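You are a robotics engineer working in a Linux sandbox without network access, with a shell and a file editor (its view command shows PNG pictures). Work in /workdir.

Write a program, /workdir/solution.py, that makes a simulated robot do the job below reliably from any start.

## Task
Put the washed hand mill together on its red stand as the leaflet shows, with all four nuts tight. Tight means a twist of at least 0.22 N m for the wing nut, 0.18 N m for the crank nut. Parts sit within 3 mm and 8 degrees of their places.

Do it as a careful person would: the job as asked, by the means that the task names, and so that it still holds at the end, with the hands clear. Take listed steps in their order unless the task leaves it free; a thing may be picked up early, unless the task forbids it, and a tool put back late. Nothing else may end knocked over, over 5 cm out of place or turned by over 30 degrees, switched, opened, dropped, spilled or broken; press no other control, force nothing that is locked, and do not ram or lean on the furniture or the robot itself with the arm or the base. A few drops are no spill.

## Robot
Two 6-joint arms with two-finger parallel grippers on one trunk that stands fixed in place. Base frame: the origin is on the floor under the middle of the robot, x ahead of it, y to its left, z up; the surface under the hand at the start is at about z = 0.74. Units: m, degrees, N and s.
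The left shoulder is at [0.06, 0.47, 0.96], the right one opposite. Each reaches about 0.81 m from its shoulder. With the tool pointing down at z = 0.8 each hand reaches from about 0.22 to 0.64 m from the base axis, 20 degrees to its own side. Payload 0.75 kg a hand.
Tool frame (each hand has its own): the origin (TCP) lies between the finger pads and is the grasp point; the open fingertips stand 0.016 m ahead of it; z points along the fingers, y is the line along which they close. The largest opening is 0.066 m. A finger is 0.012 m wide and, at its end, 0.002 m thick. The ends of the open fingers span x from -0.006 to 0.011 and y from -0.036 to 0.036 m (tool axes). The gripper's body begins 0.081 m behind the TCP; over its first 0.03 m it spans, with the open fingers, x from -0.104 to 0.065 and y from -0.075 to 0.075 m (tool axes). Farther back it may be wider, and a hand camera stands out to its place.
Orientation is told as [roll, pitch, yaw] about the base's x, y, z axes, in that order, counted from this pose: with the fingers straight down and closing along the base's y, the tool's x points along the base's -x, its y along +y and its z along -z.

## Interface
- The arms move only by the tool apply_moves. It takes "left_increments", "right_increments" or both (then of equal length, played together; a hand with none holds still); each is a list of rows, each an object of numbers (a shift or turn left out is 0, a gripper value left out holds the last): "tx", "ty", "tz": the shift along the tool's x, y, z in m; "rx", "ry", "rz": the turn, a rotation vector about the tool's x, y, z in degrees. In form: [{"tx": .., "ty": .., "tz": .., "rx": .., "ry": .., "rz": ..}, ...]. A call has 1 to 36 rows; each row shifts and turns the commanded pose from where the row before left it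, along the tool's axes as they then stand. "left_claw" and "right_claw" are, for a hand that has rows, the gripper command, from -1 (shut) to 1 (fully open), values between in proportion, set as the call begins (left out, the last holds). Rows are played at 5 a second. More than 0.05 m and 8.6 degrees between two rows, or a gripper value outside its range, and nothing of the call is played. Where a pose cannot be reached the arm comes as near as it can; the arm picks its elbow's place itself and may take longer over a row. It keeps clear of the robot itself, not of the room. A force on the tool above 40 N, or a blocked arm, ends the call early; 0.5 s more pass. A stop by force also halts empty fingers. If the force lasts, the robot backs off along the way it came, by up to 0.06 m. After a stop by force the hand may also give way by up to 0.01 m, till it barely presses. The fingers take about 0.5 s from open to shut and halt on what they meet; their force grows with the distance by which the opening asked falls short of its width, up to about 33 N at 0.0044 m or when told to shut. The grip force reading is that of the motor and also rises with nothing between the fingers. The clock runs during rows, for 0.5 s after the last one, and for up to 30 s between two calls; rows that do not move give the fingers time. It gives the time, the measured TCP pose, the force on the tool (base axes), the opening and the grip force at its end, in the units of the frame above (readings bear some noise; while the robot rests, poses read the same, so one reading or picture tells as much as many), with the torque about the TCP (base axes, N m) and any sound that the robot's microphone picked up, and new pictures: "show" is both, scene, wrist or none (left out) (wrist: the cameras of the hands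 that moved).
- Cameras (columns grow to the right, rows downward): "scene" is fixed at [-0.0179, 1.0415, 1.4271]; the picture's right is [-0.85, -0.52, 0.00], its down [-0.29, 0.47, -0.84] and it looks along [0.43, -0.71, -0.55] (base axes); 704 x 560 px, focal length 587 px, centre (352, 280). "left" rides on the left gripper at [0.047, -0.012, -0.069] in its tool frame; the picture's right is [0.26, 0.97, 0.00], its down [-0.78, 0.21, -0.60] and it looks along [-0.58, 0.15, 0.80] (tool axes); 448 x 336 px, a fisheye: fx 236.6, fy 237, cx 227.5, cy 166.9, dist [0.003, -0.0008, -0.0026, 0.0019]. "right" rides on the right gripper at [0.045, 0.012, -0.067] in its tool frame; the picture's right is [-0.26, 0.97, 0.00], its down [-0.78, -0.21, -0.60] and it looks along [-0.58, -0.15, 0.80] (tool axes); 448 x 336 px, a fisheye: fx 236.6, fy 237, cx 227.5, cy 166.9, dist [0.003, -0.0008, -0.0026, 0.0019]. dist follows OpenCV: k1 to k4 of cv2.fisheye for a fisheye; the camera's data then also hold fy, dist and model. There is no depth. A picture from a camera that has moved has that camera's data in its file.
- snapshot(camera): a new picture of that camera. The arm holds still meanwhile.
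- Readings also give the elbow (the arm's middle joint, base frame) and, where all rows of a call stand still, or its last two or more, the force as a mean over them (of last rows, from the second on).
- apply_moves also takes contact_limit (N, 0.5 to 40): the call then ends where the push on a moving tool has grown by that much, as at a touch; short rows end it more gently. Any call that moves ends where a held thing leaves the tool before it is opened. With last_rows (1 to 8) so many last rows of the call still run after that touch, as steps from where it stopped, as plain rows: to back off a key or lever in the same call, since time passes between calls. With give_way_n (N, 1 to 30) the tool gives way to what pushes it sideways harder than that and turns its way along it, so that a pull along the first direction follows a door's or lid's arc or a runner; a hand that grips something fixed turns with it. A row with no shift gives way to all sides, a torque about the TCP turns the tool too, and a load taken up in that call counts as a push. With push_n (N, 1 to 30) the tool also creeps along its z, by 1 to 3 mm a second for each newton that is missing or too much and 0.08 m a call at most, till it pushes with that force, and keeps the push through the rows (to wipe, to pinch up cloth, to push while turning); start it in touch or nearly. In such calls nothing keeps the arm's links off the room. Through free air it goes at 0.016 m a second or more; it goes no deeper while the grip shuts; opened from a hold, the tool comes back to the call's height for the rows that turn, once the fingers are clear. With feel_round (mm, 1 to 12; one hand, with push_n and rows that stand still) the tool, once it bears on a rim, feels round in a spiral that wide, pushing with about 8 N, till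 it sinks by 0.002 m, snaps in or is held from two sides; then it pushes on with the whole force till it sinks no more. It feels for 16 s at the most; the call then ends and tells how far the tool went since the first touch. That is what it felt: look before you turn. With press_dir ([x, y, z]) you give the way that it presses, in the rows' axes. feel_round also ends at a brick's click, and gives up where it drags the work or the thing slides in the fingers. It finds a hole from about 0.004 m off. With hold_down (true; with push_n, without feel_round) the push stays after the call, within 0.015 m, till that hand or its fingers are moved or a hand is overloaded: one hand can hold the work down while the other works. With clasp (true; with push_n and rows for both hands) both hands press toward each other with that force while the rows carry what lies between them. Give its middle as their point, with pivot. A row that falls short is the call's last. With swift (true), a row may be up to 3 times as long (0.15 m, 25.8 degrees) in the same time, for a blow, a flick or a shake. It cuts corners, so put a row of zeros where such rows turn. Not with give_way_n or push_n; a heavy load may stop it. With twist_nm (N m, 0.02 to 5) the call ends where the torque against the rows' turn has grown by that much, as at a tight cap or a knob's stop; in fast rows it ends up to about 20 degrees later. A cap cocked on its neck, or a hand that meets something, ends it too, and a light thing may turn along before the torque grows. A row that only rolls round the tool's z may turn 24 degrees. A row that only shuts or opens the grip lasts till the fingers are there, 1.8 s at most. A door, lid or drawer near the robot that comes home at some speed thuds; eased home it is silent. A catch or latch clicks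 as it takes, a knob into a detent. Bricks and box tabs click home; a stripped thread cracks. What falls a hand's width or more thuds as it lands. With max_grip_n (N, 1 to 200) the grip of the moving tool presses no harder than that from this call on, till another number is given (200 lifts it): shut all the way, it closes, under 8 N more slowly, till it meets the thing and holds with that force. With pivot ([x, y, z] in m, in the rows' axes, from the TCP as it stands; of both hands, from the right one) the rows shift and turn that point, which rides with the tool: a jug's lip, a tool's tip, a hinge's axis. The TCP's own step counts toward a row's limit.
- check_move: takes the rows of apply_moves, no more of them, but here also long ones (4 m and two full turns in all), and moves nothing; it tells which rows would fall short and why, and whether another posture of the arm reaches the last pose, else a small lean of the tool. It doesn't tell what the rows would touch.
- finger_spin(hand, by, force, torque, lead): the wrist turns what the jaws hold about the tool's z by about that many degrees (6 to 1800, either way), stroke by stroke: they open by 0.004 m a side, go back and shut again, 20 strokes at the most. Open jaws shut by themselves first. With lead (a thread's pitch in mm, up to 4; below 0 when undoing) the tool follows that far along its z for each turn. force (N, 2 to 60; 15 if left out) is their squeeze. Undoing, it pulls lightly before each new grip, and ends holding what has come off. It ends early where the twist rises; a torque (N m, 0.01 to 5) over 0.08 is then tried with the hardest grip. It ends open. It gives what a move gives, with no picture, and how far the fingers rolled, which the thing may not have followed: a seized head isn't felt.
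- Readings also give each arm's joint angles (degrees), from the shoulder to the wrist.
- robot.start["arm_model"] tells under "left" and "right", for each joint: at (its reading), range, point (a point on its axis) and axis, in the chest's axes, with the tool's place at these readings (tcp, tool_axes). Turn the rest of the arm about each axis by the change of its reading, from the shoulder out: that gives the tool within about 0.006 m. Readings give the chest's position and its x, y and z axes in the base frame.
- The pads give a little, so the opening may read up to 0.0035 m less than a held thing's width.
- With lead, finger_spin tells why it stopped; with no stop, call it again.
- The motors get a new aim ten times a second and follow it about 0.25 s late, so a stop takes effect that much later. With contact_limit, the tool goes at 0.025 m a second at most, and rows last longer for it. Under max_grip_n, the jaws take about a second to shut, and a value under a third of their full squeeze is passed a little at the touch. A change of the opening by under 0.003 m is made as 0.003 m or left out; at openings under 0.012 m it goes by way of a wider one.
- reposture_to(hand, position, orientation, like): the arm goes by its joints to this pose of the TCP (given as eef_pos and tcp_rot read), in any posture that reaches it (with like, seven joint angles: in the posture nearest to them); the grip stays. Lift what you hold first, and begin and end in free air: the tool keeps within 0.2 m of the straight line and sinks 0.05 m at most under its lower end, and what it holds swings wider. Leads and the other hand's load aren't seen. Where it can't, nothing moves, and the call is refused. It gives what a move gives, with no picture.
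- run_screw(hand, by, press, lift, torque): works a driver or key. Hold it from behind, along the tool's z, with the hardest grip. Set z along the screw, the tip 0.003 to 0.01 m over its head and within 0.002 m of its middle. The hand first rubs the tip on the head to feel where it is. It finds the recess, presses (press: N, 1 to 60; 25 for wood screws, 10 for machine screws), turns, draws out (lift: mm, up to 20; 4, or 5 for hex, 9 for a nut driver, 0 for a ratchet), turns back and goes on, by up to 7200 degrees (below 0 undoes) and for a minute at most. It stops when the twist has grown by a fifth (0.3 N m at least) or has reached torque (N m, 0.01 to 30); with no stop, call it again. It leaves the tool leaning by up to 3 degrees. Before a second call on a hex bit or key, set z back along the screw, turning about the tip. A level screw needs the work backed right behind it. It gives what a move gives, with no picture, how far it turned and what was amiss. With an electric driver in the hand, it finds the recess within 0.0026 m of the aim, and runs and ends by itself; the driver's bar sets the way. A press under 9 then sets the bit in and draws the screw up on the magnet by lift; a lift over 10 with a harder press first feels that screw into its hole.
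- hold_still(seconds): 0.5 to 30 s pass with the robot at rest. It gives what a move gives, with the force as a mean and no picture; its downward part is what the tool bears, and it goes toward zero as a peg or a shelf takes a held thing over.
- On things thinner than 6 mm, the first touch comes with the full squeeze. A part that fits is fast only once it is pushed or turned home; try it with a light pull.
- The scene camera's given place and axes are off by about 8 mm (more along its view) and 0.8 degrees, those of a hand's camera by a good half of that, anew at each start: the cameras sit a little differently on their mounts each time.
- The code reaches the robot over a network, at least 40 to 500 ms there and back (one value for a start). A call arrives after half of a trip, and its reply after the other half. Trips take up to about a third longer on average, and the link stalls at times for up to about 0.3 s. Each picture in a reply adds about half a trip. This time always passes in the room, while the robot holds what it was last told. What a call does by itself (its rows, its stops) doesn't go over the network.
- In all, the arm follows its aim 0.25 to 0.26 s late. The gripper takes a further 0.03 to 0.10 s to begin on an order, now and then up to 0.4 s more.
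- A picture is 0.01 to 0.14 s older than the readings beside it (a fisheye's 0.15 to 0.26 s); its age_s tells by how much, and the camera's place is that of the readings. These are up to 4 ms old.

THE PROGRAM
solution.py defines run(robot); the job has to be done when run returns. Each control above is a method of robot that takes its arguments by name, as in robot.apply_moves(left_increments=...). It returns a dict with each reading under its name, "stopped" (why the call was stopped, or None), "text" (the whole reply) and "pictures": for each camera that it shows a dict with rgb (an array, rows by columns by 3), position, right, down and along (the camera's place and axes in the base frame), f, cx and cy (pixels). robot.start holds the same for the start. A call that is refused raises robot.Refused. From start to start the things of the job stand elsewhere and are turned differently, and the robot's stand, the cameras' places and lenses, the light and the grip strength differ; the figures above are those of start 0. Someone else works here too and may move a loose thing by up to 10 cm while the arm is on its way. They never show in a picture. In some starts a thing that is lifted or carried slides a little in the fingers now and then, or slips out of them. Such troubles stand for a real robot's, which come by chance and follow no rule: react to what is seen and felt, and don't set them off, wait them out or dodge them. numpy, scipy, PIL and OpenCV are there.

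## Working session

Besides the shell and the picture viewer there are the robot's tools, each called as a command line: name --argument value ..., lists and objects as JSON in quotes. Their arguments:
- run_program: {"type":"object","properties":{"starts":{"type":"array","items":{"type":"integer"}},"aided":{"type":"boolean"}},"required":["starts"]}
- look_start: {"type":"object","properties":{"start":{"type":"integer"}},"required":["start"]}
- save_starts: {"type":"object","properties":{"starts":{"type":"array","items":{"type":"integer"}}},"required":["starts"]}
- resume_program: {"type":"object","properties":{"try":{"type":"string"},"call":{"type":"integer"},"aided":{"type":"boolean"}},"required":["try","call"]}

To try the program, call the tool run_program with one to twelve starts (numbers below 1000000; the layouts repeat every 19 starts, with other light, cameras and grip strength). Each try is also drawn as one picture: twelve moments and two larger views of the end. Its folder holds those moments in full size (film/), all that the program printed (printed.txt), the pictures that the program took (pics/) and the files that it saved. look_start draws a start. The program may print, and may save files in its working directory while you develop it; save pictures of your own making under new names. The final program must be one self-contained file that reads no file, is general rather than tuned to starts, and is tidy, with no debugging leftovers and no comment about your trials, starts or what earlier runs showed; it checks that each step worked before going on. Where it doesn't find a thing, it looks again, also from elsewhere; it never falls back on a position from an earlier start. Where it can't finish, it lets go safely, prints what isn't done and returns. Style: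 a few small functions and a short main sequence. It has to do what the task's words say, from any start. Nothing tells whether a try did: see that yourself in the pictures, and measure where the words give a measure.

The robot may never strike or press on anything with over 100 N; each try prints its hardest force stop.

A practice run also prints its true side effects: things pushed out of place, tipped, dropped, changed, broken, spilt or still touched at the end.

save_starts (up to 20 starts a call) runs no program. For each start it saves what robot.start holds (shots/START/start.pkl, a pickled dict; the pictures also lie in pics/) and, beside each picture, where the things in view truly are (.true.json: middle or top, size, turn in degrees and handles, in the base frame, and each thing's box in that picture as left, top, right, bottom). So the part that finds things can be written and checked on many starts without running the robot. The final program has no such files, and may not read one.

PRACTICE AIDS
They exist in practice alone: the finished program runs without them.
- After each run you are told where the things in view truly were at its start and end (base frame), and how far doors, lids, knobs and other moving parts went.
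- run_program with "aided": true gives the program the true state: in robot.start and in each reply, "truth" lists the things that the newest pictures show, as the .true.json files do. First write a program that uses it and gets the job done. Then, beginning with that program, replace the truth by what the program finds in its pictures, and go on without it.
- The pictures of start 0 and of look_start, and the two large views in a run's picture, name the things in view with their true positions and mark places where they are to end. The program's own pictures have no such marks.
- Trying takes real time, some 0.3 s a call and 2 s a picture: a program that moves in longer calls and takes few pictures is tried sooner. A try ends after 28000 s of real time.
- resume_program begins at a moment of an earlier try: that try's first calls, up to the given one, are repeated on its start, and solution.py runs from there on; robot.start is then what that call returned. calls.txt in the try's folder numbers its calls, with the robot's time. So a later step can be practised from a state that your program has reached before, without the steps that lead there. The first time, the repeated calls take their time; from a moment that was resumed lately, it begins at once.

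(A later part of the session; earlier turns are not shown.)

```bash
cd /workdir && cat src/a_geometry.py src/b_arm.py
```

```text
"""Assembles the hand mill on its stand.

The arms first calibrate themselves on the grain of the table. Every part is then found and measured by
fitting the edges of its model to the hand cameras' pictures: on the table, in the fingers and in its place.
Poses are 4 x 4 matrices in the base frame, in metres; the models are drawn in millimetres.
"""
import itertools
from collections import namedtuple
from contextlib import contextmanager, suppress
from functools import lru_cache
from operator import itemgetter

import cv2
import numpy as np
from numpy.linalg import inv, norm
from scipy.spatial.transform import Rotation

TABLE = 0.74
MM = 0.001
DEG = np.pi / 180
UP = np.array([0.0, 0.0, 1.0])
cheapest = itemgetter(0)


class Trouble(Exception):
    """A step did not work as planned."""


class Blocked(Trouble):
    """A move was not begun because something is in its way."""


class Missing(Exception):
    """Something that the job needs cannot be found."""


# ---------------------------------------------------------------- poses

def shift(x=0.0, y=0.0, z=0.0):
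    pose = np.eye(4)
    pose[:3, 3] = x, y, z
    return pose


def turn(angle, axis=2):
    """A turn about the x, y or z axis, or one for each of many angles."""
    i, j = (axis + 1) % 3, (axis + 2) % 3
    pose = np.zeros(np.shape(angle) + (4, 4))
    pose[..., axis, axis] = pose[..., 3, 3] = 1
    pose[..., i, i] = pose[..., j, j] = np.cos(angle)
    pose[..., j, i] = np.sin(angle)
    pose[..., i, j] = -pose[..., j, i]
    return pose


def motion(step):
    """The pose of a shift and a rotation vector."""
    pose = shift(*step[:3])
    pose[:3, :3] = cv2.Rodrigues(np.array(step[3:], float))[0]
    return pose


def between(start, end):
    """The shift and rotation vector from one pose to another, in the axes of the first."""
    step = inv(start) @ end
    return np.r_[step[:3, 3], Rotation.from_matrix(step[:3, :3]).as_rotvec()]


def carry(pose, points):
    return np.asarray(points) @ pose[:3, :3].T + pose[:3, 3]


def heading(pose):
    return np.arctan2(pose[1, 0], pose[0, 0])


def lean(pose):
    return np.arccos(np.clip(pose[2, 2], -1, 1))


def wrap(angle, period=2 * np.pi):
    return (angle + period / 2) % period - period / 2


def distance(a, b):
    return norm(a[:3, 3] - b[:3, 3])


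def unit(vectors):
    return vectors / (norm(vectors, axis=-1, keepdims=True) + 1e-15)


# ---------------------------------------------------------------- arms

ELBOW, FOREARM, HAND = (0.05955, 0.0, 0.3), 0.3, 0.1997
LIMITS = np.radians([(-100, -60, 23, -110, 8, -170), (100, 69.5, 165, 110, 121, 170)])
STIFFNESS = np.array([43, 265, 227, 78, 37, 10.4])
ERROR_SPREAD = np.r_[[1.5 * DEG] * 6, [8 * MM] * 3, [0.5 * DEG] * 3, [2 * MM] * 3, [0.3 * DEG] * 2]
OPENING, TIP = 66 * MM, 16 * MM
ROLL = np.eye(6)[5]


def chain(q):
    """The tool's pose in the shoulder's frame, for one set of joint angles or for many."""
    a = np.moveaxis(q, -1, 0)
    return (turn(a[0]) @ turn(a[1], 1) @ shift(*ELBOW) @ turn(a[2], 1) @ shift(z=FOREARM)
            @ turn(a[3]) @ turn(a[4], 1) @ turn(a[5]) @ shift(z=HAND))


def unchain(pose):
    """The joint angles for tool poses in the shoulder's frame; not numbers where a pose is too far."""
    x, y, z = np.moveaxis(pose[..., :3, 3] - HAND * pose[..., :3, 2], -1, 0)
    upper, crook, pan = norm(ELBOW), np.arctan2(ELBOW[0], ELBOW[2]), np.arctan2(y, x)
    with np.errstate(invalid='ignore'):
        bend = np.arccos((x * x + y * y + z * z - upper ** 2 - FOREARM ** 2) / (2 * upper * FOREARM))
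    pitch = np.arctan2(np.hypot(x, y), z) - np.arctan2(FOREARM * np.sin(bend), upper + FOREARM * np.cos(bend))
    wrist = turn(-pitch - bend, 1) @ turn(-pan) @ pose
    return np.stack([pan, pitch - crook, bend + crook, np.arctan2(wrist[..., 1, 2], wrist[..., 0, 2]),
                     np.arccos(np.clip(wrist[..., 2, 2], -1, 1)),
                     np.arctan2(wrist[..., 2, 1], -wrist[..., 2, 0])], -1)


def lead(q, side=0):
    """How far the joints' orders must run ahead of them: against their weight, and against friction on one side."""
    tool = chain(q)
    reach = norm(tool[:2, 3] - HAND * tool[:2, 2])
    sag = np.radians([0, 3 * reach - 0.3, 0.35, -0.55 * np.sin(q[3]) * np.sin(q[4]), 0.15, 0])
    return side * np.radians([0.11, 1.6 * reach + 0.06, 0.35, 0.1, 0.14, 0.12]) - sag


def spaced(start, end, pace):
    """Postures that lead from one to another in steps of the tool of at most `pace` and 8 degrees."""
    probe = chain(np.linspace(start, end, 9))
    steps = np.array([between(a, b) for a, b in zip(probe, probe[1:])]) * 8
    count = max(norm(steps[:, :3], axis=1).max() / pace, norm(steps[:, 3:], axis=1).max() / (8 * DEG))
    return list(np.linspace(start, end, int(count) + 2)[1:])


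def claw(gap):
    return min(2 * gap / OPENING - 1, 1)


def picture_pose(picture):
    pose = shift(*picture['position'])
    pose[:3, :3] = Rotation.from_matrix(np.c_[picture['right'], picture['down'], picture['along']]).as_matrix()
    return pose


class Arm:
    """One arm. `error` holds what calibration finds: joint offsets, the camera's mount, the shoulder's place.
    `order` is the posture that the motors are believed to aim at, with a variance of `doubt` times their jitter's.
    `load` is the thing in its fingers, taken from `source` with `grip`; `grasp` is the tool's pose in the load's
    frame as it was taken or has since slipped to, and `hold` is the same as the newest picture shows it."""

    def __init__(self, robot, side):
        self.robot, self.side = robot, side
        self.outward = 1 if side == 'left' else -1
        self.shoulder = shift(0.06, 0.47 * self.outward, 0.96)
        self.error = np.zeros(len(ERROR_SPREAD))
        self.load = self.source = self.grip = self.grasp = self.hold = self.wood = None
        self.read(robot.start)
        self.order, self.doubt = self.q + lead(self.q), 3.5
        self.mount = inv(self.shoulder @ chain(self.q)) @ picture_pose(robot.start['pictures'][side])

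    def read(self, reply):
        pose = shift(*reply[self.side + '_eef_pos'])
        pose[:3, :3] = Rotation.from_euler('xyz', reply[self.side + '_tcp_rot'], degrees=True).as_matrix()
        angles = np.delete(np.radians(reply[self.side + '_joint angles']), 2)
        angles[[0, 3, 5]] *= -self.outward
        self.q = self.blend(angles, pose @ turn(np.pi, 1))
        self.gap = reply[self.side + '_finger_gap']
        self.reply = reply

    def blend(self, q, pose):
        """The joint angles that agree best with both the angles and the tool pose as read."""
        here, weight = chain(q), np.array([3, 3, 3, 1, 1, 1])
        slope = np.array([between(here, there) for there in chain(q + 1e-5 * np.eye(6))]) * weight / 1e-5
        miss = between(self.shoulder @ here, pose) * weight
        return q + np.linalg.solve(slope @ slope.T + np.eye(6), slope @ miss)

    def base(self, error):
        return self.shoulder @ motion(np.r_[error[12:], 0])

    def tool(self, q=None):
        """Where the tool truly is."""
        return self.base(self.error) @ chain((self.q if q is None else q) + self.error[:6])

    def camera(self, q, error):
        return self.base(error) @ chain(q + error[:6]) @ self.mount @ motion(error[6:12])

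    def joints(self, pose):
        return unchain(inv(self.base(self.error)) @ pose) - self.error[:6]

    def reachable(self, q):
        low, high = np.minimum(LIMITS[0], self.q - 2 * DEG), np.maximum(LIMITS[1], self.q + 2 * DEG)
        return np.all((q > low) & (q < high), axis=-1)

    def bearing(self, point):
        return np.arctan2(point[1] - self.shoulder[1, 3], point[0] - self.shoulder[0, 3])

    def call(self, orders, rest=0, claw=None, **options):
        """Plays joint orders as rows, then some rows at rest."""
        poses = chain(np.array([self.order, *orders]))
        steps = [between(a, b) / np.repeat([1, DEG], 3) for a, b in zip(poses, poses[1:])] + [np.zeros(6)] * rest
        rows = [dict(zip(('tx', 'ty', 'tz', 'rx', 'ry', 'rz'), step.tolist())) for step in steps]
        if claw is not None:
            options[self.side + '_claw'] = float(claw)
        self.order = orders[-1] if len(orders) else self.order
        for first in range(0, len(rows), 36):
            wanted = {k: v for k, v in options.items() if k != 'show' or first + 36 >= len(rows)}
            self.read(self.robot.apply_moves(**{self.side + '_increments': rows[first:first + 36]}, **wanted))
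            if self.reply['stopped'] or 'out of reach' in self.reply['text']:
                self.order, self.doubt = self.q + lead(self.q), 3.5
                raise Trouble(f"the {self.side} arm was stopped ({self.reply['stopped'] or 'out of reach'})")

    def follow(self, path, pace=40 * MM, rest=1, free=True, **options):
        """Goes through joint postures, with at most `pace` a row. In free air it learns from its miss."""
        orders, last, side = [self.order], self.q, np.zeros(6)
        for q in path:
            side, before = np.where(abs(q - last) > 0.03 * DEG, np.sign(q - last), side), side
            if any(side != before):
                orders += spaced(orders[-1], last + lead(last, side), 40 * MM)
            orders, last = orders + spaced(orders[-1], q + lead(q, side), pace), q
        self.doubt += (0.2 + 0.3 * abs(last - self.q)[:5].max()) ** 2
        self.call(orders[1:], rest, **options)
        if free:
            gain = self.doubt / (self.doubt + np.where(side, 1, 3))
            self.order, self.doubt = self.order + gain * (self.q - last), self.doubt * (1 - gain)

    def glide(self, pose, pace=6 * MM, **options):
        """Goes to a pose along a straight line."""
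        here = self.tool()
        step = between(here, pose)
        count = int(max(norm(step[:3]) / (10 * MM), norm(step[3:]) / (6 * DEG))) + 1
        path = self.joints(np.array([here @ motion(step * (k + 1) / count) for k in range(count)]))
        if not self.reachable(path).all():
            raise Trouble(f'the {self.side} arm cannot reach that far')
        self.follow(path, pace, **options)

    def settle(self, pose, level, upright, tries=5):
        """Goes to a pose until the fingertips are within these distances of their place."""
        for _ in range(tries):
            miss = carry(self.tool(), TIP * UP) - carry(pose, TIP * UP)
            if norm(miss[:2]) < level and abs(miss[2]) < upright:
                return
            self.glide(pose)

    def roll(self, angle, pace=20 * DEG, **options):
        """Turns the last joint alone."""
        self.call(np.linspace(self.order, self.order + angle * ROLL, int(abs(angle) / pace) + 2)[1:], **options)

    @contextmanager
    def pressing(self, force):
        """Lets the soft joints press with a force on what the fingers hold."""
        levers = (self.tool(self.q + 1e-5 * np.eye(6)) - self.tool())[:, :3, 3] / 1e-5
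        offset, shares = levers @ force / STIFFNESS, np.array([[0.3], [0.7], [1.0]])
        self.call(self.order + shares * offset)
        yield
        self.call(self.order - shares * offset)

    def twist(self):
        """The torque against a forward roll."""
        return -self.tool()[:3, 2] @ self.reply[self.side + '_moment']

    def open(self, gap):
        self.call([], 2, claw=claw(gap))

    def holds(self, grip):
        """Whether the fingers are held apart by something as wide as the grip."""
        return max(grip.width - 5 * MM, 0.5 * MM) < self.gap < grip.width + 3 * MM

    def shut(self, grip):
        self.call([], 3, claw=-1, max_grip_n=grip.squeeze)
        return self.holds(grip)

    def look(self):
        self.call([], 1, show='wrist')
        return View(self)
```

```bash
cd /workdir && cat src/g_find.py src/f_fit.py
```

```text
# ---------------------------------------------------------------- finding things

SURE, LIKELY = 0.58, 0.4
REVERSIBLE = ('spacer', 'buffer', 'auger', 'guard')
PLAINNESS = {'block': 0.01, 'shaft': 0.01, 'stand': 0.1}
CELL, CORNER, CELLS = 2 * MM, np.array([0.1, -0.85]), (420, 950)
X, Y = np.indices(CELLS) * CELL + CORNER[:, None, None]


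def cells(points):
    """The map cells that points lie over."""
    return tuple(np.clip(((points[..., i] - CORNER[i]) / CELL + 0.5).astype(int), 0, CELLS[i] - 1) for i in (0, 1))


def disc(radius):
    return cv2.getStructuringElement(cv2.MORPH_ELLIPSE, (2 * radius + 1,) * 2)


def height_map(things):
    heights = np.zeros(CELLS, np.float32)
    for thing in things:
        skin = thing.skin
        np.maximum.at(heights, cells(skin), (skin[:, 2] - TABLE).astype(np.float32))
    return heights


def hull(mask):
    points = cv2.convexHull(np.argwhere(mask)[:, ::-1].astype(np.int32))
    return cv2.fillConvexPoly(np.zeros(CELLS, np.uint8), points, 1) > 0


def clearance(free):
    """Each cell's distance from the nearest one that is not free."""
    return cv2.distanceTransform(free.astype(np.uint8), cv2.DIST_L2, 5) * CELL


def mosaic(views, level):
    """The mean colour that the views see at each cell, at a height over the table."""
    total = np.zeros(CELLS + (4,), np.float32)
    for view in views:
        window = tuple(slice(max(c - 170, 0), min(c + 170, n)) for c, n in zip(cells(view.eye), CELLS))
        points = np.dstack([X[window], Y[window], np.full(X[window].shape, TABLE + level)])
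        colour = view.sample(view.colours, view.project(points))
        weight = (colour[..., 3] > 0.99) * (view.eye[2] - TABLE) ** 3 / norm(points - view.eye, axis=2) ** 5
        total[window] += colour * weight[..., None]
    return np.where(total[..., 3:] > 0.01, total[..., :3] / (total[..., 3:] + 1e-9), np.float32(9))


def likeness(colours, name):
    """From 0 for the table's colour or any other to 1 for that of the named thing."""
    scale = np.array([0.06, 0.08, 0.45], np.float32)
    colours, own = colours / scale, np.array(COLOURS[name], np.float32) / scale
    share = np.clip(colours @ own / (own @ own), 0, 1.5)
    stray = norm(colours - share[..., None] * own, axis=-1) / (1 + 0.1 * norm(own))
    return np.minimum(share, 1) * np.exp(-0.5 * stray ** 2)


def resting_poses(shape):
    """The ways in which a shape can lie on the table, rolled about its x axis; upright comes first."""
    poses = turn(np.arange(0, 360, 2) * DEG, 0) @ shift(*-shape.centre)
    depth = -(poses[:, 2, :3] @ shape.skin[::3].T).min(1) - poses[:, 2, 3]
    stable = [k for k in range(91) if depth[k] <= np.roll(depth, 8 - k)[:17].min()]
    return [shift(z=TABLE + depth[k]) @ poses[k] for k in [0, *(k for k in stable if k > 10)]]


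def stencil(shape, pose):
    """Weights for the cells round a thing, positive on its lower faces and negative beside it, and their height."""
    reach = int(shape.radius / CELL) + 6
    top, skin = np.zeros((2 * reach + 1,) * 2, np.float32), carry(pose, shape.skin)
    np.maximum.at(top, tuple(np.round(skin[:, :2].T / CELL).astype(int) + reach), skin[:, 2] - TABLE + 1e-5)
    level = 0.75 * np.percentile(top[top > 0], 10)
    own, body = (top > 0) & (top < level + 24 * MM), (top > 0).astype(np.uint8)
    beside = cv2.dilate(body, disc(4)) > cv2.dilate(body, disc(1))
    return (own / own.sum() - 1.1 * beside / beside.sum()).astype(np.float32), level


def nearest_views(views, point, count=6):
    views = [view for view in views if view.shows(point[None], view.fingers)[0]]
    return sorted(views, key=lambda view: norm(view.eye - point))[:count]


def leaflet_heights(views, things):
    """The heights of the leaflet, which leans back from its foot behind the stand."""
    colours, x, y = mosaic(views, 0), X - things[0].pose[0, 3], Y - things[0].pose[1, 3]
    paper = (colours[..., 1] < -0.14) & (colours[..., 2] > -0.5) & (x > 0.12) & (abs(y) < 0.5) & (height_map(things) == 0)
    paper = cv2.morphologyEx(paper.astype(np.uint8), cv2.MORPH_OPEN, disc(2))
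    outlines, foot = cv2.findContours(paper, cv2.RETR_EXTERNAL, cv2.CHAIN_APPROX_SIMPLE)[0], np.zeros(CELLS, np.uint8)
    outlines = [outline for outline in outlines if cv2.arcLength(outline, True) * CELL > 0.3]
    if outlines:
        cv2.fillConvexPoly(foot, cv2.convexHull(np.vstack(outlines)), 1)
    behind = np.maximum.accumulate(cv2.dilate(foot, np.ones((5, 31), np.uint8)), 0)
    return np.minimum(np.cumsum(behind, 0) * CELL * 1.8, 0.28).astype(np.float32)


def table_top(views):
    """The cells that the table covers."""
    bare = cv2.morphologyEx(wooden(mosaic(views, 0)), cv2.MORPH_OPEN, disc(3))
    _, labels, sizes, _ = cv2.connectedComponentsWithStats(bare)
    return hull(labels == 1 + sizes[1:, cv2.CC_STAT_AREA].argmax())


def colour_share(thing, views, others):
    """How much of what the views show of a thing has its colour."""
    skin, shares = thing.skin[::len(thing.shape.skin) // 300], []
    for view in views:
        shown = skin[view.shows(skin, [*view.fingers, thing, *others])]
        if len(shown):
            shares += list(likeness(view.sample(view.colours, view.project(shown))[:, :3], thing.name))
    return np.mean(shares) if shares else 0.0


def weigh(thing, views, others, heights):
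    """Fits a thing that may be some millimetres off, and tells how well the pictures then bear it out.
    It may tilt only where it lies on its side or over something else."""
    adjust(thing, views, spread(4, 4, 2, 0.1, 0.1, 10), others)
    loose = lean(thing.pose) % np.pi > 10 * DEG or heights[cells(thing.skin)].any()
    tilt = min(1.2 * MM / thing.shape.radius ** 2, 4) if loose else 0.02
    support = adjust(thing, views, spread(2, 2, 2, tilt, tilt, 5), others, 3)
    return support * min(colour_share(thing, views, others) / PLAINNESS.get(thing.name, 0.25), 1)


def best_turn(thing, views, others, degrees, leeway=spread(1, 1, 0.3, 0.1, 0.1, 6)):
    """Turns a thing about its own axis to whichever of these angles the pictures bear out best."""
    trials = []
    for angle in degrees:
        turned = Thing(thing.name, thing.pose @ turn(angle * DEG))
        move, support = fit([turned], views, turned.pose, leeway, others, 4)
        trials.append((support, move @ turned.pose))
    thing.pose = max(trials, key=lambda trial: trial[0])[1]


def best_apart(found):
    """Things with their merits, best first, without those that stand in the place of a better one."""
    found = sorted(found, key=lambda entry: -entry[0])
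    return [(merit, thing) for k, (merit, thing) in enumerate(found)
            if all(norm(thing.centre - better.centre) > 14 * MM for _, better in found[:k])]


class Search:
    """Looks for things in a set of views: first by their colour as seen from above, then by their edges."""

    def __init__(self, views, area):
        self.views, self.area, self.mosaics = views, area, {}

    def hints(self, name, rest, free):
        """Likely poses of a thing that lies in this way, with their scores."""
        shape = SHAPES[name]
        level = round(stencil(shape, rest)[1] / (7 * MM))
        if level not in self.mosaics:
            self.mosaics[level] = mosaic(self.views, level * 7 * MM)
        like = likeness(self.mosaics[level], name) * free
        period = PERIODS.get(name, 1) if abs(rest[2, 2]) > 0.99 else 360
        best, yaws = np.zeros(CELLS, np.float32), np.zeros(CELLS)
        for yaw in np.arange(0, period * DEG, min(15 * DEG, 8 * MM / shape.radius)):
            score = cv2.filter2D(like, -1, stencil(shape, turn(yaw) @ rest)[0], borderType=cv2.BORDER_CONSTANT)
            yaws[score > best] = yaw
            best = np.maximum(best, score)
        peaks = map(tuple, np.argwhere((best == cv2.dilate(best, disc(5))) & (best > 0.06)))
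        return [(best[c], shift(*(CORNER + np.array(c) * CELL)) @ turn(yaws[c]) @ rest) for c in peaks]

    def trials(self, name, pose, others, heights):
        """The thing fitted from a hint: as it is, turned where its colour hides its turn, and perched on something."""
        thing = Thing(name, pose)
        views = nearest_views(self.views, thing.centre)
        others = [other for other in others if norm(other.centre - thing.centre) < 0.25]
        if name == 'stand':
            weigh(thing, views, others, heights)
            best_turn(thing, views[:3], others, range(0, 120, 10))
            best_turn(thing, views, others, (0, 120, 240))
        if name == 'auger':
            adjust(thing, views, spread(4, 4, 2, 0.1, 0.1, 10), others)
            best_turn(thing, views, others, (0, 20, 40))
        second = pose @ shift(x=54 * MM) @ turn(np.pi) if name == 'block' else shift(z=8 * MM) @ pose
        for thing in (thing, Thing(name, second)):
            merit = weigh(thing, views, others, heights)
            yield merit * np.mean(thing.skin[:, 2] - TABLE > heights[cells(thing.skin)] - 3 * MM) ** 2, thing

    def find(self, name, count, others, fallen=False):
        """Up to `count` things of one name that are not among the others, with their merits."""
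        alike = [other for other in others if likeness(np.array(COLOURS[other.name]), name) > 0.4]
        heights = height_map(others)
        free = self.area & (heights < 12 * MM) & (cv2.dilate(height_map(alike), disc(2)) == 0)
        rests = resting_poses(SHAPES[name])
        rests = rests[:len(rests) - (name in REVERSIBLE)] if fallen else rests[name == 'wing nut':][:1]
        hints = sorted((hint for rest in rests for hint in self.hints(name, rest, free)), key=lambda hint: -hint[0])
        found = []
        for _, pose in hints[:count + 30]:
            for merit, thing in self.trials(name, pose, others, heights):
                found.append((merit, thing))
                if merit > SURE:
                    break
            found = best_apart(found)
            if sum(merit > SURE for merit, _ in found) >= count and not fallen:
                break
        return [(merit, thing) for merit, thing in found[:count] if merit > LIKELY]


# ---------------------------------------------------------------- finding a thing that has fallen

SIGHT = 0.375


def unlike(thing, name):
    """Which points on a thing differ in colour from the named one. The stand has a steel floor and steel studs."""
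    x, y, z = thing.shape.skin.T / MM
    steel = (thing.name == 'stand') & ((z > 62) | (z > 49) & (np.hypot(x, y) < 52))
    return likeness(np.where(steel[:, None], STEEL, COLOURS[thing.name]), name) < 0.4


def evidence(views, name, others, keep_off):
    """A function that tells how much points look like the named thing, by colour or by edges that nothing
    explains, in those of the views where no known thing hides them or looks alike behind them."""
    def at(points):
        like, depth = np.moveaxis([view.sample(m, view.project(points)) for view, m in zip(views, maps)], -1, 0)
        seen = depth > [norm(points - view.eye, axis=-1) for view in views]
        return (like * seen).sum(0) / (seen.sum(0) + 0.7)

    leaflet = np.dstack([X, Y, TABLE + keep_off / 2])[(keep_off > 10 * MM) & (keep_off < 0.28)]
    skins, maps = [(leaflet, False), *((other.skin, unlike(other, name)) for other in others)], []
    for view in views:
        depth = SIGHT * view.colours[..., 3]
        for skin, plain in skins:
            shown = view.shows(skin)
            reach = norm(skin - view.eye, axis=1) * plain
            np.minimum.at(depth, tuple(view.project(skin[shown]).astype(int).T[::-1]), reach[shown])
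        edges = np.clip(norm(np.dstack(view.gradients), axis=2) / 250 - 0.6, 0, 1)
        edges = cv2.morphologyEx(edges * (cv2.erode(depth, disc(5)) == SIGHT), cv2.MORPH_CLOSE, disc(5))
        like = 0.7 * likeness(view.colours[..., :3], name) + 0.3 * edges
        maps.append(np.dstack([like, cv2.erode(depth, disc(2))]).astype(np.float32))
    return at


def sightings(views, name, others, keep_off, area, count):
    """The places, on the table or on the known things, that look most like the named thing."""
    at, ground = evidence(views, name, others, keep_off), np.dstack([X, Y, TABLE + height_map(others)])[::2, ::2]
    layers = np.array([at(ground + rise * MM * UP) for rise in (4, 12, 20, 28)]) * area[::2, ::2]
    score = cv2.GaussianBlur(layers.max(0) ** 2, (0, 0), min(SHAPES[name].radius / (8 * MM), 4))
    peaks = np.argwhere((score == cv2.dilate(score, disc(7))) & (score > 0.002))
    return [ground[i, j] + (4 + 8 * layers[:, i, j].argmax()) * MM * UP
            for i, j in sorted(peaks, key=lambda peak: -score[tuple(peak)])[:count]]


def likely_poses(shape, at, point):
    """Poses near a point that climb from many orientations to the best evidence, each with whether it may tilt:
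    first from the ways in which the shape rests on the table, then from any."""
    random = np.random.default_rng(0)
    skin = random.choice(shape.skin, 80) - shape.centre
    resting = np.concatenate([turn(np.arange(0, 360, 20) * DEG) @ rest for rest in resting_poses(shape)])
    groups = [(turns, 0, 6) for turns in resting[:, :3, :3].reshape(-1, 18, 3, 3)]
    for turns, loose, count in [*groups, (Rotation.random(150, random_state=0).as_matrix(), 1, 20)]:
        centres, each = np.tile(point, (len(turns), 1)), np.arange(len(turns))
        for size in np.geomspace(1, 0.06, 30):
            steps = size * random.normal(size=(2, 10, len(turns), 3)) * (np.arange(10) > 0)[:, None, None]
            centres = point + np.clip(centres - point + 0.4 * shape.radius * steps[0], -shape.radius, shape.radius)
            spins = Rotation.from_rotvec(0.2 * steps[1].reshape(-1, 3) * (loose, loose, 1))
            turns = spins.as_matrix().reshape(10, -1, 3, 3) @ turns
            points = skin @ turns.swapaxes(2, 3) + centres[:, :, None]
            sunk = TABLE - points[..., 2].min(2, keepdims=True)
            lift = (np.maximum(sunk, 0) if loose else sunk) * UP
            scores = at(points + lift[:, :, None]).mean(2)
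            centres, turns = (centres + lift)[scores.argmax(0), each], turns[scores.argmax(0), each]
        scores = scores.max(0)
        for _ in range(count):
            k = scores.argmax()
            yield motion(np.r_[centres[k], Rotation.from_matrix(turns[k]).as_rotvec()]) @ shift(*-shape.centre), loose
            scores -= norm(centres - centres[k], axis=1) / shape.radius + norm(turns - turns[k], axis=(1, 2)) < 0.5


def tumbled(name, views, point, others, keep_off):
    """The best fit of a thing near a point, however it lies, and its merit."""
    others = [other for other in others if norm(other.centre - point) < other.shape.radius + 0.15]
    found, heights = [], height_map(others)
    for pose, loose in likely_poses(SHAPES[name], evidence(views, name, others, keep_off), point):
        thing, tilt = Thing(name, pose), 8 if loose else 0.01
        adjust(thing, views, spread(3, 3, 3, tilt, tilt, 8), others, 9)
        found.append((weigh(thing, views, others, heights) - 0.03 * loose, thing))
    merit, thing = best_apart(found)[0]
    if name in REVERSIBLE and lean(thing.pose) > 90 * DEG:
        thing.pose = thing.pose @ shift(z=2 * thing.shape.centre[2]) @ turn(np.pi, 0)
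    return merit, thing


# ---------------------------------------------------------------- fitting models to pictures

def spread(x, y, z, rx, ry, rz):
    """How far a pose may be off, given in millimetres and degrees."""
    return np.array([x * MM, y * MM, z * MM, rx * DEG, ry * DEG, rz * DEG])


def visible_edges(things, view, others):
    """Points on the things' edges that a view shows, their directions and their weights."""
    samples = []
    for thing in things:
        some = thing.shape.outline(carry(inv(thing.pose), view.eye))
        samples.append(np.c_[carry(thing.pose, thing.shape.points[some]),
                             thing.shape.tangents[some] @ thing.pose[:3, :3].T, thing.shape.weights[some]])
    samples = np.vstack(samples)
    samples = samples[view.shows(samples[:, :3], [*view.fingers, *things, *others])]
    return samples[:, :3], samples[:, 3:6], samples[:, 6]


def edge_peaks(view, pixels, normals, reach):
    """Along each normal: the distances at which the picture has an edge across it, and how clear each is."""
    steps = np.arange(-reach, reach + 0.1, 0.5)
    gx, gy = [view.sample(g, pixels[:, None] + steps[:, None] * normals[:, None]) / 32 for g in view.gradients]
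    nx, ny = normals.T[..., None, None]
    strength = np.maximum(norm(gx * nx + gy * ny, axis=2) - 0.7 * norm(gx * ny - gy * nx, axis=2), 0)
    a, b, c = strength[:, :-2], strength[:, 1:-1], strength[:, 2:]
    peak = (b > a) & (b >= c)
    offsets = steps[1:-1] + peak * 0.25 * (a - c) / np.minimum(a - 2 * b + c, -1e-6)
    return offsets, peak * b * b / (b * b + 36) * np.sqrt(np.minimum(b, 40) / 20)


def edge_rows(view, points, tangents, frame, reach):
    """How the edges move across themselves in the picture as `frame` moves, and the peaks near them."""
    pixels = view.project(points)
    normals = unit(view.project(points + 0.1 * MM * tangents) - pixels)[:, ::-1] * (1, -1)
    push = ((view.project(points + 1e-5 * frame[:3, :3].T[:, None]) - pixels) * normals).sum(2).T / 1e-5
    return np.c_[push, np.cross(carry(inv(frame), points), push)], *edge_peaks(view, pixels, normals, reach)


def fit(things, views, frame, leeway, others=(), reach=6):
    """The motion of things as one, with `leeway` in the axes of `frame`, that lays their edges on those in the
    pictures, and the share of their edges that the pictures then bear out."""
    seen = [(view, *visible_edges(things, view, others)) for view in views]
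    seen = [entry for entry in seen if len(entry[1]) > 5]
    if not seen:
        return np.eye(4), 0.0
    weights, state = np.concatenate([entry[3] for entry in seen]), np.zeros(6)
    for blurs in np.geomspace(reach / 2, 0.6, 12).reshape(3, 4):
        move = frame @ motion(state) @ inv(frame)
        rows = [edge_rows(view, carry(move, points), tangents @ move[:3, :3].T, move @ frame, round(2 * blurs[0]) + 1)
                for view, points, tangents, _ in seen]
        slope, offsets, clear = map(np.concatenate, zip(*rows))
        step = np.zeros(6)
        for blur in np.repeat(blurs, 2):
            pull = clear * np.exp(-0.5 * ((offsets - (slope @ step)[:, None]) / blur) ** 2)
            total = pull.sum(1)
            trust = weights * total / (total + 0.15)
            aim = (pull * offsets).sum(1) / (total + 1e-9)
            step = np.linalg.solve(slope.T * trust @ slope + np.diag(leeway ** -2),
                                   slope.T @ (trust * aim) - state / leeway ** 2)
        state = between(np.eye(4), motion(state) @ motion(step))
    return frame @ motion(state) @ inv(frame), trust.sum() / weights.sum()


def adjust(thing, views, leeway, others=(), reach=6):
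    """Fits one thing, with `leeway` about its middle and in the base's axes."""
    move, support = fit([thing], views, shift(*thing.centre), leeway, others, reach)
    thing.pose = move @ thing.pose
    return support
```

```bash
cd /workdir && cat src/e_models.py && cat dev/sol_dev.py dev/harness.py dev/trace.py && cat tmp/p1.py && cat dev/ed.py dev/brief.sh
```

```text
# ---------------------------------------------------------------- the mill and the gripper

POST = 82
WING = [(7.4, 2.1), (17.8, 9), (19.3, 19.5), (18, 22), (10.7, 22), (6.7, 10.5)]
CHUTE = slab([(-100, 28), (-52, 47), (-52, 61), (-100, 42.5)], 1)
FINGER = loft([[(x0, y0, z), (x1, y0, z), (x1, y1, z), (x0, y1, z)] for x0, x1, y0, y1, z in [
    (-3, 8, 0, 2, 16), (-24, 28, 4.5, 22, -42), (-24, 28, 5, 26, -52), (-16, 20, 6, 28, -57), (-16, 20, 7, 30, -75)]])
SHAPES = {
    'finger': Shape(FINGER, step=4 * MM),
    'thumb': Shape(FINGER * (1, -1, 1), step=4 * MM),
    'stand': Shape(lathe((13, 0), (102, 0), (102, 8), (64, 8), (64, 44), (51.5, 44), (51.5, 50), (13, 50), count=72),
                   *around(lathe((0, 8), (11.5, 8), (11.5, 60), (4, 60), (4, 114), (0, 114), at=(POST, 0), count=18),
                           0, 120, 240),
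                   *around(lathe((0, 8), (6.2, 8), (6.2, 13), (0, 13), at=(86, 0), count=12), 60, 150, 210, 300),
                   slab([(-100, 28), (-52, 47), (-52, 49), (-100, 30)], 16.5), CHUTE + (0, 17.5, 0), CHUTE - (0, 17.5, 0)),
    'block': Shape(box(-23, 77, 22, 0, 30), lathe((13, 29), (13.1, 29), (13.1, 30.1), (13, 30.1), at=(52, 0)),
                   box(-44.3, -23, 11, 0, 3), box(77, 98.3, 11, 0, 3)),
    'bush': Shape(lathe((7.45, 0), (11.7, 0), (11.7, 18), (17, 18), (17, 28), (7.45, 28))),
    'shaft': Shape(lathe((0, 0), (6.4, 0), (6.4, 26), (14, 26), (14, 29), (7.5, 29, 6), (7.5, 139, 6), (4.7, 139, 6),
                         (4.7, 151, 6), (4, 151), (4, 163), (0, 163))),
    'sweeper': Shape(lathe((8.7, 11, 6), (16, 11), (16, 23), (8.7, 23, 6)),
                     *around(box(20, 49, 2, 0, 16), 30, 150, 270), *around(box(15, 21, 2, 12, 15.9), 30, 150, 270)),
    'round plate': Shape(lathe((8.9, 0, 6), (48, 0), (48, 7.3), (15.6, 7.3), (15.6, 18), (8.9, 18, 6), count=48)),
    'auger': Shape(lathe((8.5, 0, 6), (15, 0), (15, 40), (8.5, 40, 6))),
    'guard': Shape(loft(around(np.array([(54, 0, 0), (58, 0, 0), (58, 0, 40), (54, 0, 40)]), *np.linspace(-157, 157, 48)))),
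    'spacer': Shape(lathe((5.1, 0), (9, 0), (9, 26), (5.1, 26))),
    'eared plate': Shape(lathe((24, 0), (50, 0), (50, 7), (29, 7), (29, 19), (24, 19), count=48),
                         *around(lathe((5.3, 0), (12, 0), (12, 7), (5.3, 7), at=(POST, 0), count=24), 0, 120, 240),
                         *around(box(48, 73, 7.7, 0, 7), 0, 120, 240)),
    'buffer': Shape(lathe((5.1, 0), (10.75, 0), (10.75, 9), (5.1, 9))),
    'wing nut': Shape(lathe((5, 0), (8.9, 0), (8.9, 12), (5, 12), count=24),
                      *around(slab(WING, 2), 0, 180), step=1.5 * MM),
    'hopper': Shape(lathe((30, 0), (33, 0), (33, 12), (56, 70), (53, 70), (30, 12), count=48)),
    'crank': Shape(lathe((5.8, 0, 6), (13, 0), (13, 13.5), (5.8, 13.5, 6)), box(11, 96, 6.7, 0, 5.5),
                   lathe((0, 5.5), (6, 5.5), (12.7, 37), (8, 58), (0, 60), at=(89.5, 0), count=24)),
    'crank nut': Shape(lathe((4.1, 0), (10.6, 0), (10.6, 5.8), (15.3, 5.8), (15.3, 18), (4.1, 18))),
}
RED, BRASS, IRON, STEEL = (0.7, 0.0, -0.8), (0.14, 0.65, -0.6), (-0.14, -0.3, -0.5), (-0.14, -0.28, -0.1)
COLOURS = {'stand': RED, 'block': STEEL, 'shaft': STEEL, 'hopper': RED, 'eared plate': IRON,
           'round plate': IRON, 'guard': BRASS, 'crank': RED, 'sweeper': (-0.5, 0.1, -0.6), 'crank nut': (-0.6, -0.8, -0.3),
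           'auger': STEEL, 'bush': BRASS, 'spacer': BRASS, 'buffer': (-0.06, -0.17, -1.1), 'wing nut': STEEL}
PERIODS = {'stand': 360, 'block': 360, 'shaft': 60, 'eared plate': 120, 'round plate': 60, 'guard': 360,
           'crank': 360, 'sweeper': 120, 'auger': 60, 'wing nut': 180}


def fingers(tool, gap):
    return [Thing('finger', tool @ shift(y=gap / 2)), Thing('thumb', tool @ shift(y=-gap / 2))]
exec(open('/workdir/dev/harness.py').read())
run=guarded(run)
exec(open('/workdir/dev/rec.py').read()); load_src(globals())
np.set_printoptions(precision=2,suppress=True,linewidth=200,formatter={'float':lambda x:'%.1f'%x})
import re,traceback,inspect,shutil,resource
START=int(re.search(r'start(\d+)',os.getcwd()).group(1)) if 'start' in os.getcwd() else 0
ROBOT=None; SHOTS=[]; BENCH=None
def six(v): return np.r_[v[:3]/MM,v[3:]/DEG]
LOG=open('say.txt','w'); shutil.copytree('/workdir/src','src',dirs_exist_ok=True)
def say(*a): print(f'[{ROBOT.n if ROBOT else 0}]',*['%.3g'%x if isinstance(x,float) else x for x in a],flush=True,file=LOG)
exec(open('/workdir/dev/trace.py').read())
def checkpoint(b,tag):
    st=dict(tag=tag,things=[(t.name,t.pose) for t in b.things],mill=[b.things.index(t) for t in b.mill],keep_off=b.keep_off,ground=b.ground,table=b.table,
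      arms=[dict(error=a.error,doubt=a.doubt,order=a.order,mount=a.mount,wood=a.wood) for a in b.arms])
    pickle.dump(st,open(f'ck_{ROBOT.n}.pkl','wb'))
def restore(robot,ck):
    st=pickle.load(open(ck,'rb')); robot.n=int(re.search(r'ck_(\d+)',ck).group(1)); s0=pickle.load(open('/workdir/shots/0/start.pkl','rb'))
    robot.start={**robot.start,'pictures':s0['pictures']}; b=Bench(robot); b.things=[Thing(*t) for t in st['things']]; b.mill=[b.things[i] for i in st['mill']]; b.keep_off=st['keep_off']; b.ground=st['ground']; b.table=st.get('table',b.ground)
    for a,d in zip(b.arms,st['arms']): a.__dict__.update(d)
    return b
def flush_shots():
    if SHOTS: cv2.imwrite(f'shots_{SHOTS[0][0]:04d}.jpg',sheet([s for _,s in SHOTS],6)[...,::-1]); SHOTS.clear()
def shot(im,text):
    SHOTS.append((ROBOT.n if ROBOT else 0,label(im,f'{ROBOT.n if ROBOT else 0} {text}')))
    if len(SHOTS)>=24: flush_shots()
def true_of(arm,thing):
    T=[t for t in arm.reply.get('truth') or [] if NAMES.get(t['name'],t['name'])==thing.name or thing.name in t['name'] and thing.name not in NAMES.values()]
    if not T: return ''
    S=thing.skin; c=(S.min(0)+S.max(0))/2; t=min(T,key=lambda t:norm(c-t['centre']))
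    return 'true-est %s tilt %s z %.0f'%((t['centre']-c)/MM,t.get('tilt'),(t['centre'][2]-TABLE)/MM)
_fit=fit; VERBOSE=[True]
def fit(things,views,frame,leeway,others=(),reach=6):
    move,s=_fit(things,views,frame,leeway,others,reach); f=sys._getframe(1); who=[]
    while f and len(who)<6: who.append(f.f_code.co_name); f=f.f_back
    if VERBOSE[0] and not {'best_turn','find','see_load','height_over_seat'}&set(who[:(6 if 'find' in who else 2 if who[0]=='adjust' else 1)]) and not(who[1]=='weigh' and reach==6):
        tag=who[2] if who[1]=='weigh' else who[1] if who[0]=='adjust' else who[0]
        say('   fit',tag,things[-1].name,len(views),'sup %.2f'%s,six(between(frame,move@frame)))
        T=[Thing(t.name,move@t.pose) for t in things]
        if tag!='see_mill':
            for v in views[:2]: shot(draw(v,T,240,others,rad=min(max(T[0].shape.radius*1.3,0.022),0.09),dot=11),f'{tag} {s:.2f}')
    if who[0] in('see_load','best_turn') or who[:2]==['adjust','height_over_seat']: LAST.append(s)
    return move,s
LAST=[]
def _pre(b,arm,*a): LAST.clear(); arm.before=arm.hold; arm.g0=arm.grasp
def _post(v,b,arm,*a):
    P=inv(arm.grip.pinch); say('   load',arm.load.name,'sup %.2f/%.2f%s'%(LAST[0],max(LAST),'' if arm.g0 is arm.grasp else ' SLID'),six(between(inv(P),inv(arm.hold)@arm.before@inv(P))),'gap %.1f'%(arm.gap/MM),true_of(arm,arm.load))
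    shot(draw(v,[arm.load],240,b.near(arm.load),rad=min(max(arm.load.shape.radius*1.3,0.028),0.09),dot=11),f'load {max(LAST):.2f}')
wrap_fn(Bench,'see_load',_pre,_post)
_peek=Bench.peek
def peek(b,*a): b.seen=_peek(b,*a); return b.seen
Bench.peek=peek
def _seated(r,b,s,t):
    if not LAST: return
    say('seated' if r<2.8*MM else 'HEIGHT','%.1f'%(r/MM),t.name,np.array(s.offset(b.mill,t))/MM,'sup %.2f'%max(LAST),true_of(b.seen[-1].arm,t) if b.seen else 'no views')
    for v in b.seen: shot(draw(v,[t],240,b.near(t),rad=min(max(t.shape.radius*1.3,0.028),0.09),dot=11),f'height {r/MM:.1f}')
wrap_fn(None,'height_over_seat',lambda *a:LAST.clear(),_seated)
wrap_fn(None,'best_turn',lambda *a:LAST.clear(),lambda r,t,v,o,*a:sys._getframe(2).f_code.co_name in('meet_nut','point_crank') and v and (say('   turn',t.name,'sup %.2f'%max(LAST),'yaw %.0f'%(heading(t.pose)/DEG)),shot(draw(v[0],[t],240,o,dot=11),'turn %.2f'%max(LAST))))
_glide=Arm.glide
def glide(self,pose,*a,**k):
    h=self.tool(); _glide(self,pose,*a,**k); T=self.tool(); tip=lambda P:carry(P,TIP*UP)
    if VERBOSE[0]: say('   glide',sys._getframe(1).f_code.co_name,(tip(pose)-tip(h))/MM,'miss',(tip(T)-tip(pose))/MM,'%.1fdeg'%(norm(between(T,pose)[3:])/DEG),'F',np.array(self.reply[self.side+'_force']))
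Arm.glide=glide
wrap_fn(None,'look_down',lambda *a:say('peck'))
wrap_fn(None,'install',lambda b,s:checkpoint(b,s.name))
wrap_fn(None,'point_crank',lambda b,s:(checkpoint(b,'point'),say('== point')),lambda r,b,s:say('crank heading %.1f'%(wrap(heading(named(b.mill,'crank').pose)-heading(b.mill[0].pose))/DEG)))
wrap_fn(None,'tighten',lambda b,s,n:checkpoint(b,'tighten'))
wrap_fn(None,'calibrate',None,lambda r,*a:say('cal %.2f'%r))
wrap_fn(Bench,'explore',None,lambda r,b:(say('found',len(b.things),'of 21'),[say('   thing',t.name,where(t)) for t in b.things]))
wrap_fn(Bench,'search',lambda b,n,k,spot=None:say('search',n,spot),lambda t,*a:say('found',t.name,where(t)))
wrap_fn(Bench,'recover',lambda b:say('recover',[a.load and a.load.name for a in b.arms]))
wrap_fn(Arm,'shut',None,lambda r,a,g:say('   shut %.1f of %.1f'%(a.gap/MM,g.width/MM),r))
wrap_fn(Arm,'twist',None,lambda r,a:say('twist %.2f'%r,'j5 %.0f'%(a.q[5]/DEG),np.array(a.reply[a.side+'_force'])))
wrap_fn(None,'meet_nut',None,lambda r,b,a,s,n,*x:say('nut %.1f'%((n.pose[2,3]-b.mill[0].pose[2,3])/MM),'j5 %.0f'%(a.q[5]/DEG),'gap %.1f'%(a.gap/MM)))
wrap_fn(Arm,'roll',None,lambda v,a,angle,*x,**k:[say('   truth',t['name'],np.array(t['centre'])/MM,t.get('yaw'),t.get('tilt')) for t in a.reply.get('truth') or [] if ('crank' in t['name'] or 'nut' in t['name']) and t['centre'][2]>0.83] if 'show' in k else say('   roll %.0f'%(angle/DEG),'j5 %.0f'%(a.q[5]/DEG),'gap %.1f'%(a.gap/MM),'F',np.array(a.reply[a.side+'_force']),'M %.2f'%a.reply[a.side+'_moment'][2]))
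_print=print
def print(*a,**k):
    _print(*a,**k)
    if 'file' not in k: say('PRINT',*a)
def guarded(f,dog=6500,calls=1500):
    def run(robot):
        global ROBOT; watchdog(dog); ROBOT=Rec(robot); ROBOT.most=calls; t0=time.time()
        try: f(ROBOT)
        except Exception: say(traceback.format_exc()); print('FAILED',traceback.format_exc().splitlines()[-1])
        finally: flush_shots(); say('end rss',resource.getrusage(resource.RUSAGE_SELF).ru_maxrss//1024,'wall %.0f cpu %.0f'%(time.time()-t0,time.process_time()))
    return run
# tracing by monkeypatch; needs say()
import functools
def wrap_fn(owner,name,before=None,after=None):
    g=globals(); f=g[name] if owner is None else getattr(owner,name)
    @functools.wraps(f)
    def w(*a,**k):
        if before: before(*a,**k)
        try: r=f(*a,**k)
        except (Trouble,Missing) as e:
            if not getattr(e,'told',0): e.told=1; say('!!',name,type(e).__name__,e)
            raise
        if after: after(r,*a,**k)
        return r
    if owner is None: g[name]=w
    else: setattr(owner,name,w)
def where(t): return '(%.0f,%.0f,%.0f l%.0f)'%(*((t.centre-TABLE*UP)/MM),lean(t.pose)/DEG)
def plan_text(p,t):
    if not np.isfinite(p.cost): return 'inf'
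    return '%s%.1f g%d t%.0f/%.0f'%(p.arm.side[0].upper(),p.cost,all_grips(t.name).index(p.grip),slant(t.pose@p.hold)/DEG,slant(p.goal@p.hold)/DEG)
wrap_fn(None,'install',lambda b,s:say('== install',s.name,s.post if s.post is not None else ''))
wrap_fn(None,'ferry',lambda b,t,p,r:say('ferry',t.name,where(t),plan_text(p,t),'->',where(Thing(t.name,r))))
wrap_fn(None,'make_ready',None,lambda p,b,s,t:say('ready',t.name,where(t),plan_text(p,t),'slide %.0f'%((p.goal[2,3]-s.axis(b.mill,s.seat)[2,3])/MM)))
wrap_fn(None,'wrench_posture',None,lambda r,*a:say('wrench',r[0].side,'tilt %.0f'%(lean(r[1])/DEG)))
for n in('put_on','enter','tighten','meet_nut','point_crank','height_over_seat','route'): wrap_fn(None,n)
for n in('take','set_down','locate','search','withdraw'): wrap_fn(Bench,n)
for n in('glide','call'): wrap_fn(Arm,n)
wrap_fn(None,'turning_range',None,lambda r,*a:say('range %.0f'%((r[0]-r[-1])/DEG)))
# plans for fallen things on the mock
s=open('/workdir/dev/mock.py').read(); exec(s[:s.index('for N in [int')])
CASES=[('bush',2,0),('sweeper',1,0),('shaft',1,0),('shaft',1,100),('shaft',1,200),('shaft',0,0),('round plate',1,0),('eared plate',1,0),('hopper',1,0),('hopper',1,150),('hopper',2,0),('crank',1,0),('crank',-1,100),('crank nut',2,0),('auger',1,30),('spacer',1,70),('wing nut',2,0),('buffer',1,0)]
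N=int(sys.argv[1])
for name,k,yaw in [c for c in CASES if len(sys.argv)<4 or c[0] in sys.argv[3:]][int(sys.argv[2])::2]:
    t0=time.time(); m=Mock(N); b=Bench(m); b.park(); b.survey=lambda:0; b.explore(); i=next(i for i,s in enumerate(STEPS) if s.name==name)
    for s in STEPS[:i]: t=b.loose(s.name); t.pose=s.goals(b.mill)[0][0]; b.mill.append(t)
    t=b.loose(name); room=clearance(np.maximum(height_map(b.others(t)),b.keep_off)==0)*b.ground; ok=room>min(t.shape.radius+0.005,room.max()-0.002)
    c=np.unravel_index(np.where(ok,np.hypot(X-0.45,Y-0.1),9).argmin(),CELLS); t.pose=shift(X[c],Y[c])@turn(yaw*DEG)@tipped(t.shape,resting_poses(t.shape)[abs(k)]@turn(np.pi*(k<0)),0)[0]
    log=[]; say=lambda *a:log.append(' '.join(a[3:]).replace('slide ','d') if a[0] in('ferry','ready') else str(a[-1]))
    try: make_ready(b,STEPS[i],t)
    except Trouble: pass
    except Exception: traceback.print_exc()
    print(name,k,yaw,':',__import__('re').sub(r'\(-?\d+,-?\d+,-?\d+ ','(',' | '.join(log)),'%.0fs'%(time.time()-t0),flush=True)
print('rss',resource.getrusage(resource.RUSAGE_SELF).ru_maxrss//1024)
def sub(p,a,b,n=1):
    s=open(p).read(); assert s.count(a)>=1,(p,a); open(p,'w').write(s.replace(a,b) if n==0 else s.replace(a,b,n))
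def cut(p,a,b,new):
    s=open(p).read(); i=s.index(a); j=s.index(b,i) if b else len(s); open(p,'w').write(s[:i]+new+s[j:])
A,B,C,D,E,F,G,H,I,J=sorted(__import__('glob').glob('/workdir/src/*.py'))[:10]
#!/bin/bash
# short log of runs
for d in "$@"; do echo; echo -n "##### $d"
grep -v "^\[[0-9]*\]    \|^ \|^$\|\] recover\|\] cal \|found 21\|end rss" $d/say.txt | sed 's/; the commanded pose.*//; s/Trouble the //; s/arm was stopped (stopped in row \([0-9]*\) ([a-z]* hand): the/r\1/; s/torque grew by the amount asked/TW/' | cut -c1-110 | awk '/\] peck/{printf "p";next} /\] nut /{printf " n%s",$3;next} /\] twist /{printf " t%s",$3;next} /\] == /{printf " |%s%s",$1,substr($0,index($0,"==")+11,3);next}
/\] ready/{printf " %s%s ",$(NF-4),$(NF-2);next} /\] ferry/{printf " f(%s %s%s%s)",substr($3,1,3),$(NF-5),$(NF-4),$(NF-3);next} /\] seated/{next} /\] range/{printf "r%s ",$3;next} /\] wrench/{printf " w%s%s",substr($3,1,1),$5;next} /PRINT Starting/{next} / TW$/{printf " TW";next} {printf "\n    %s ",$0}'; done; echo
```

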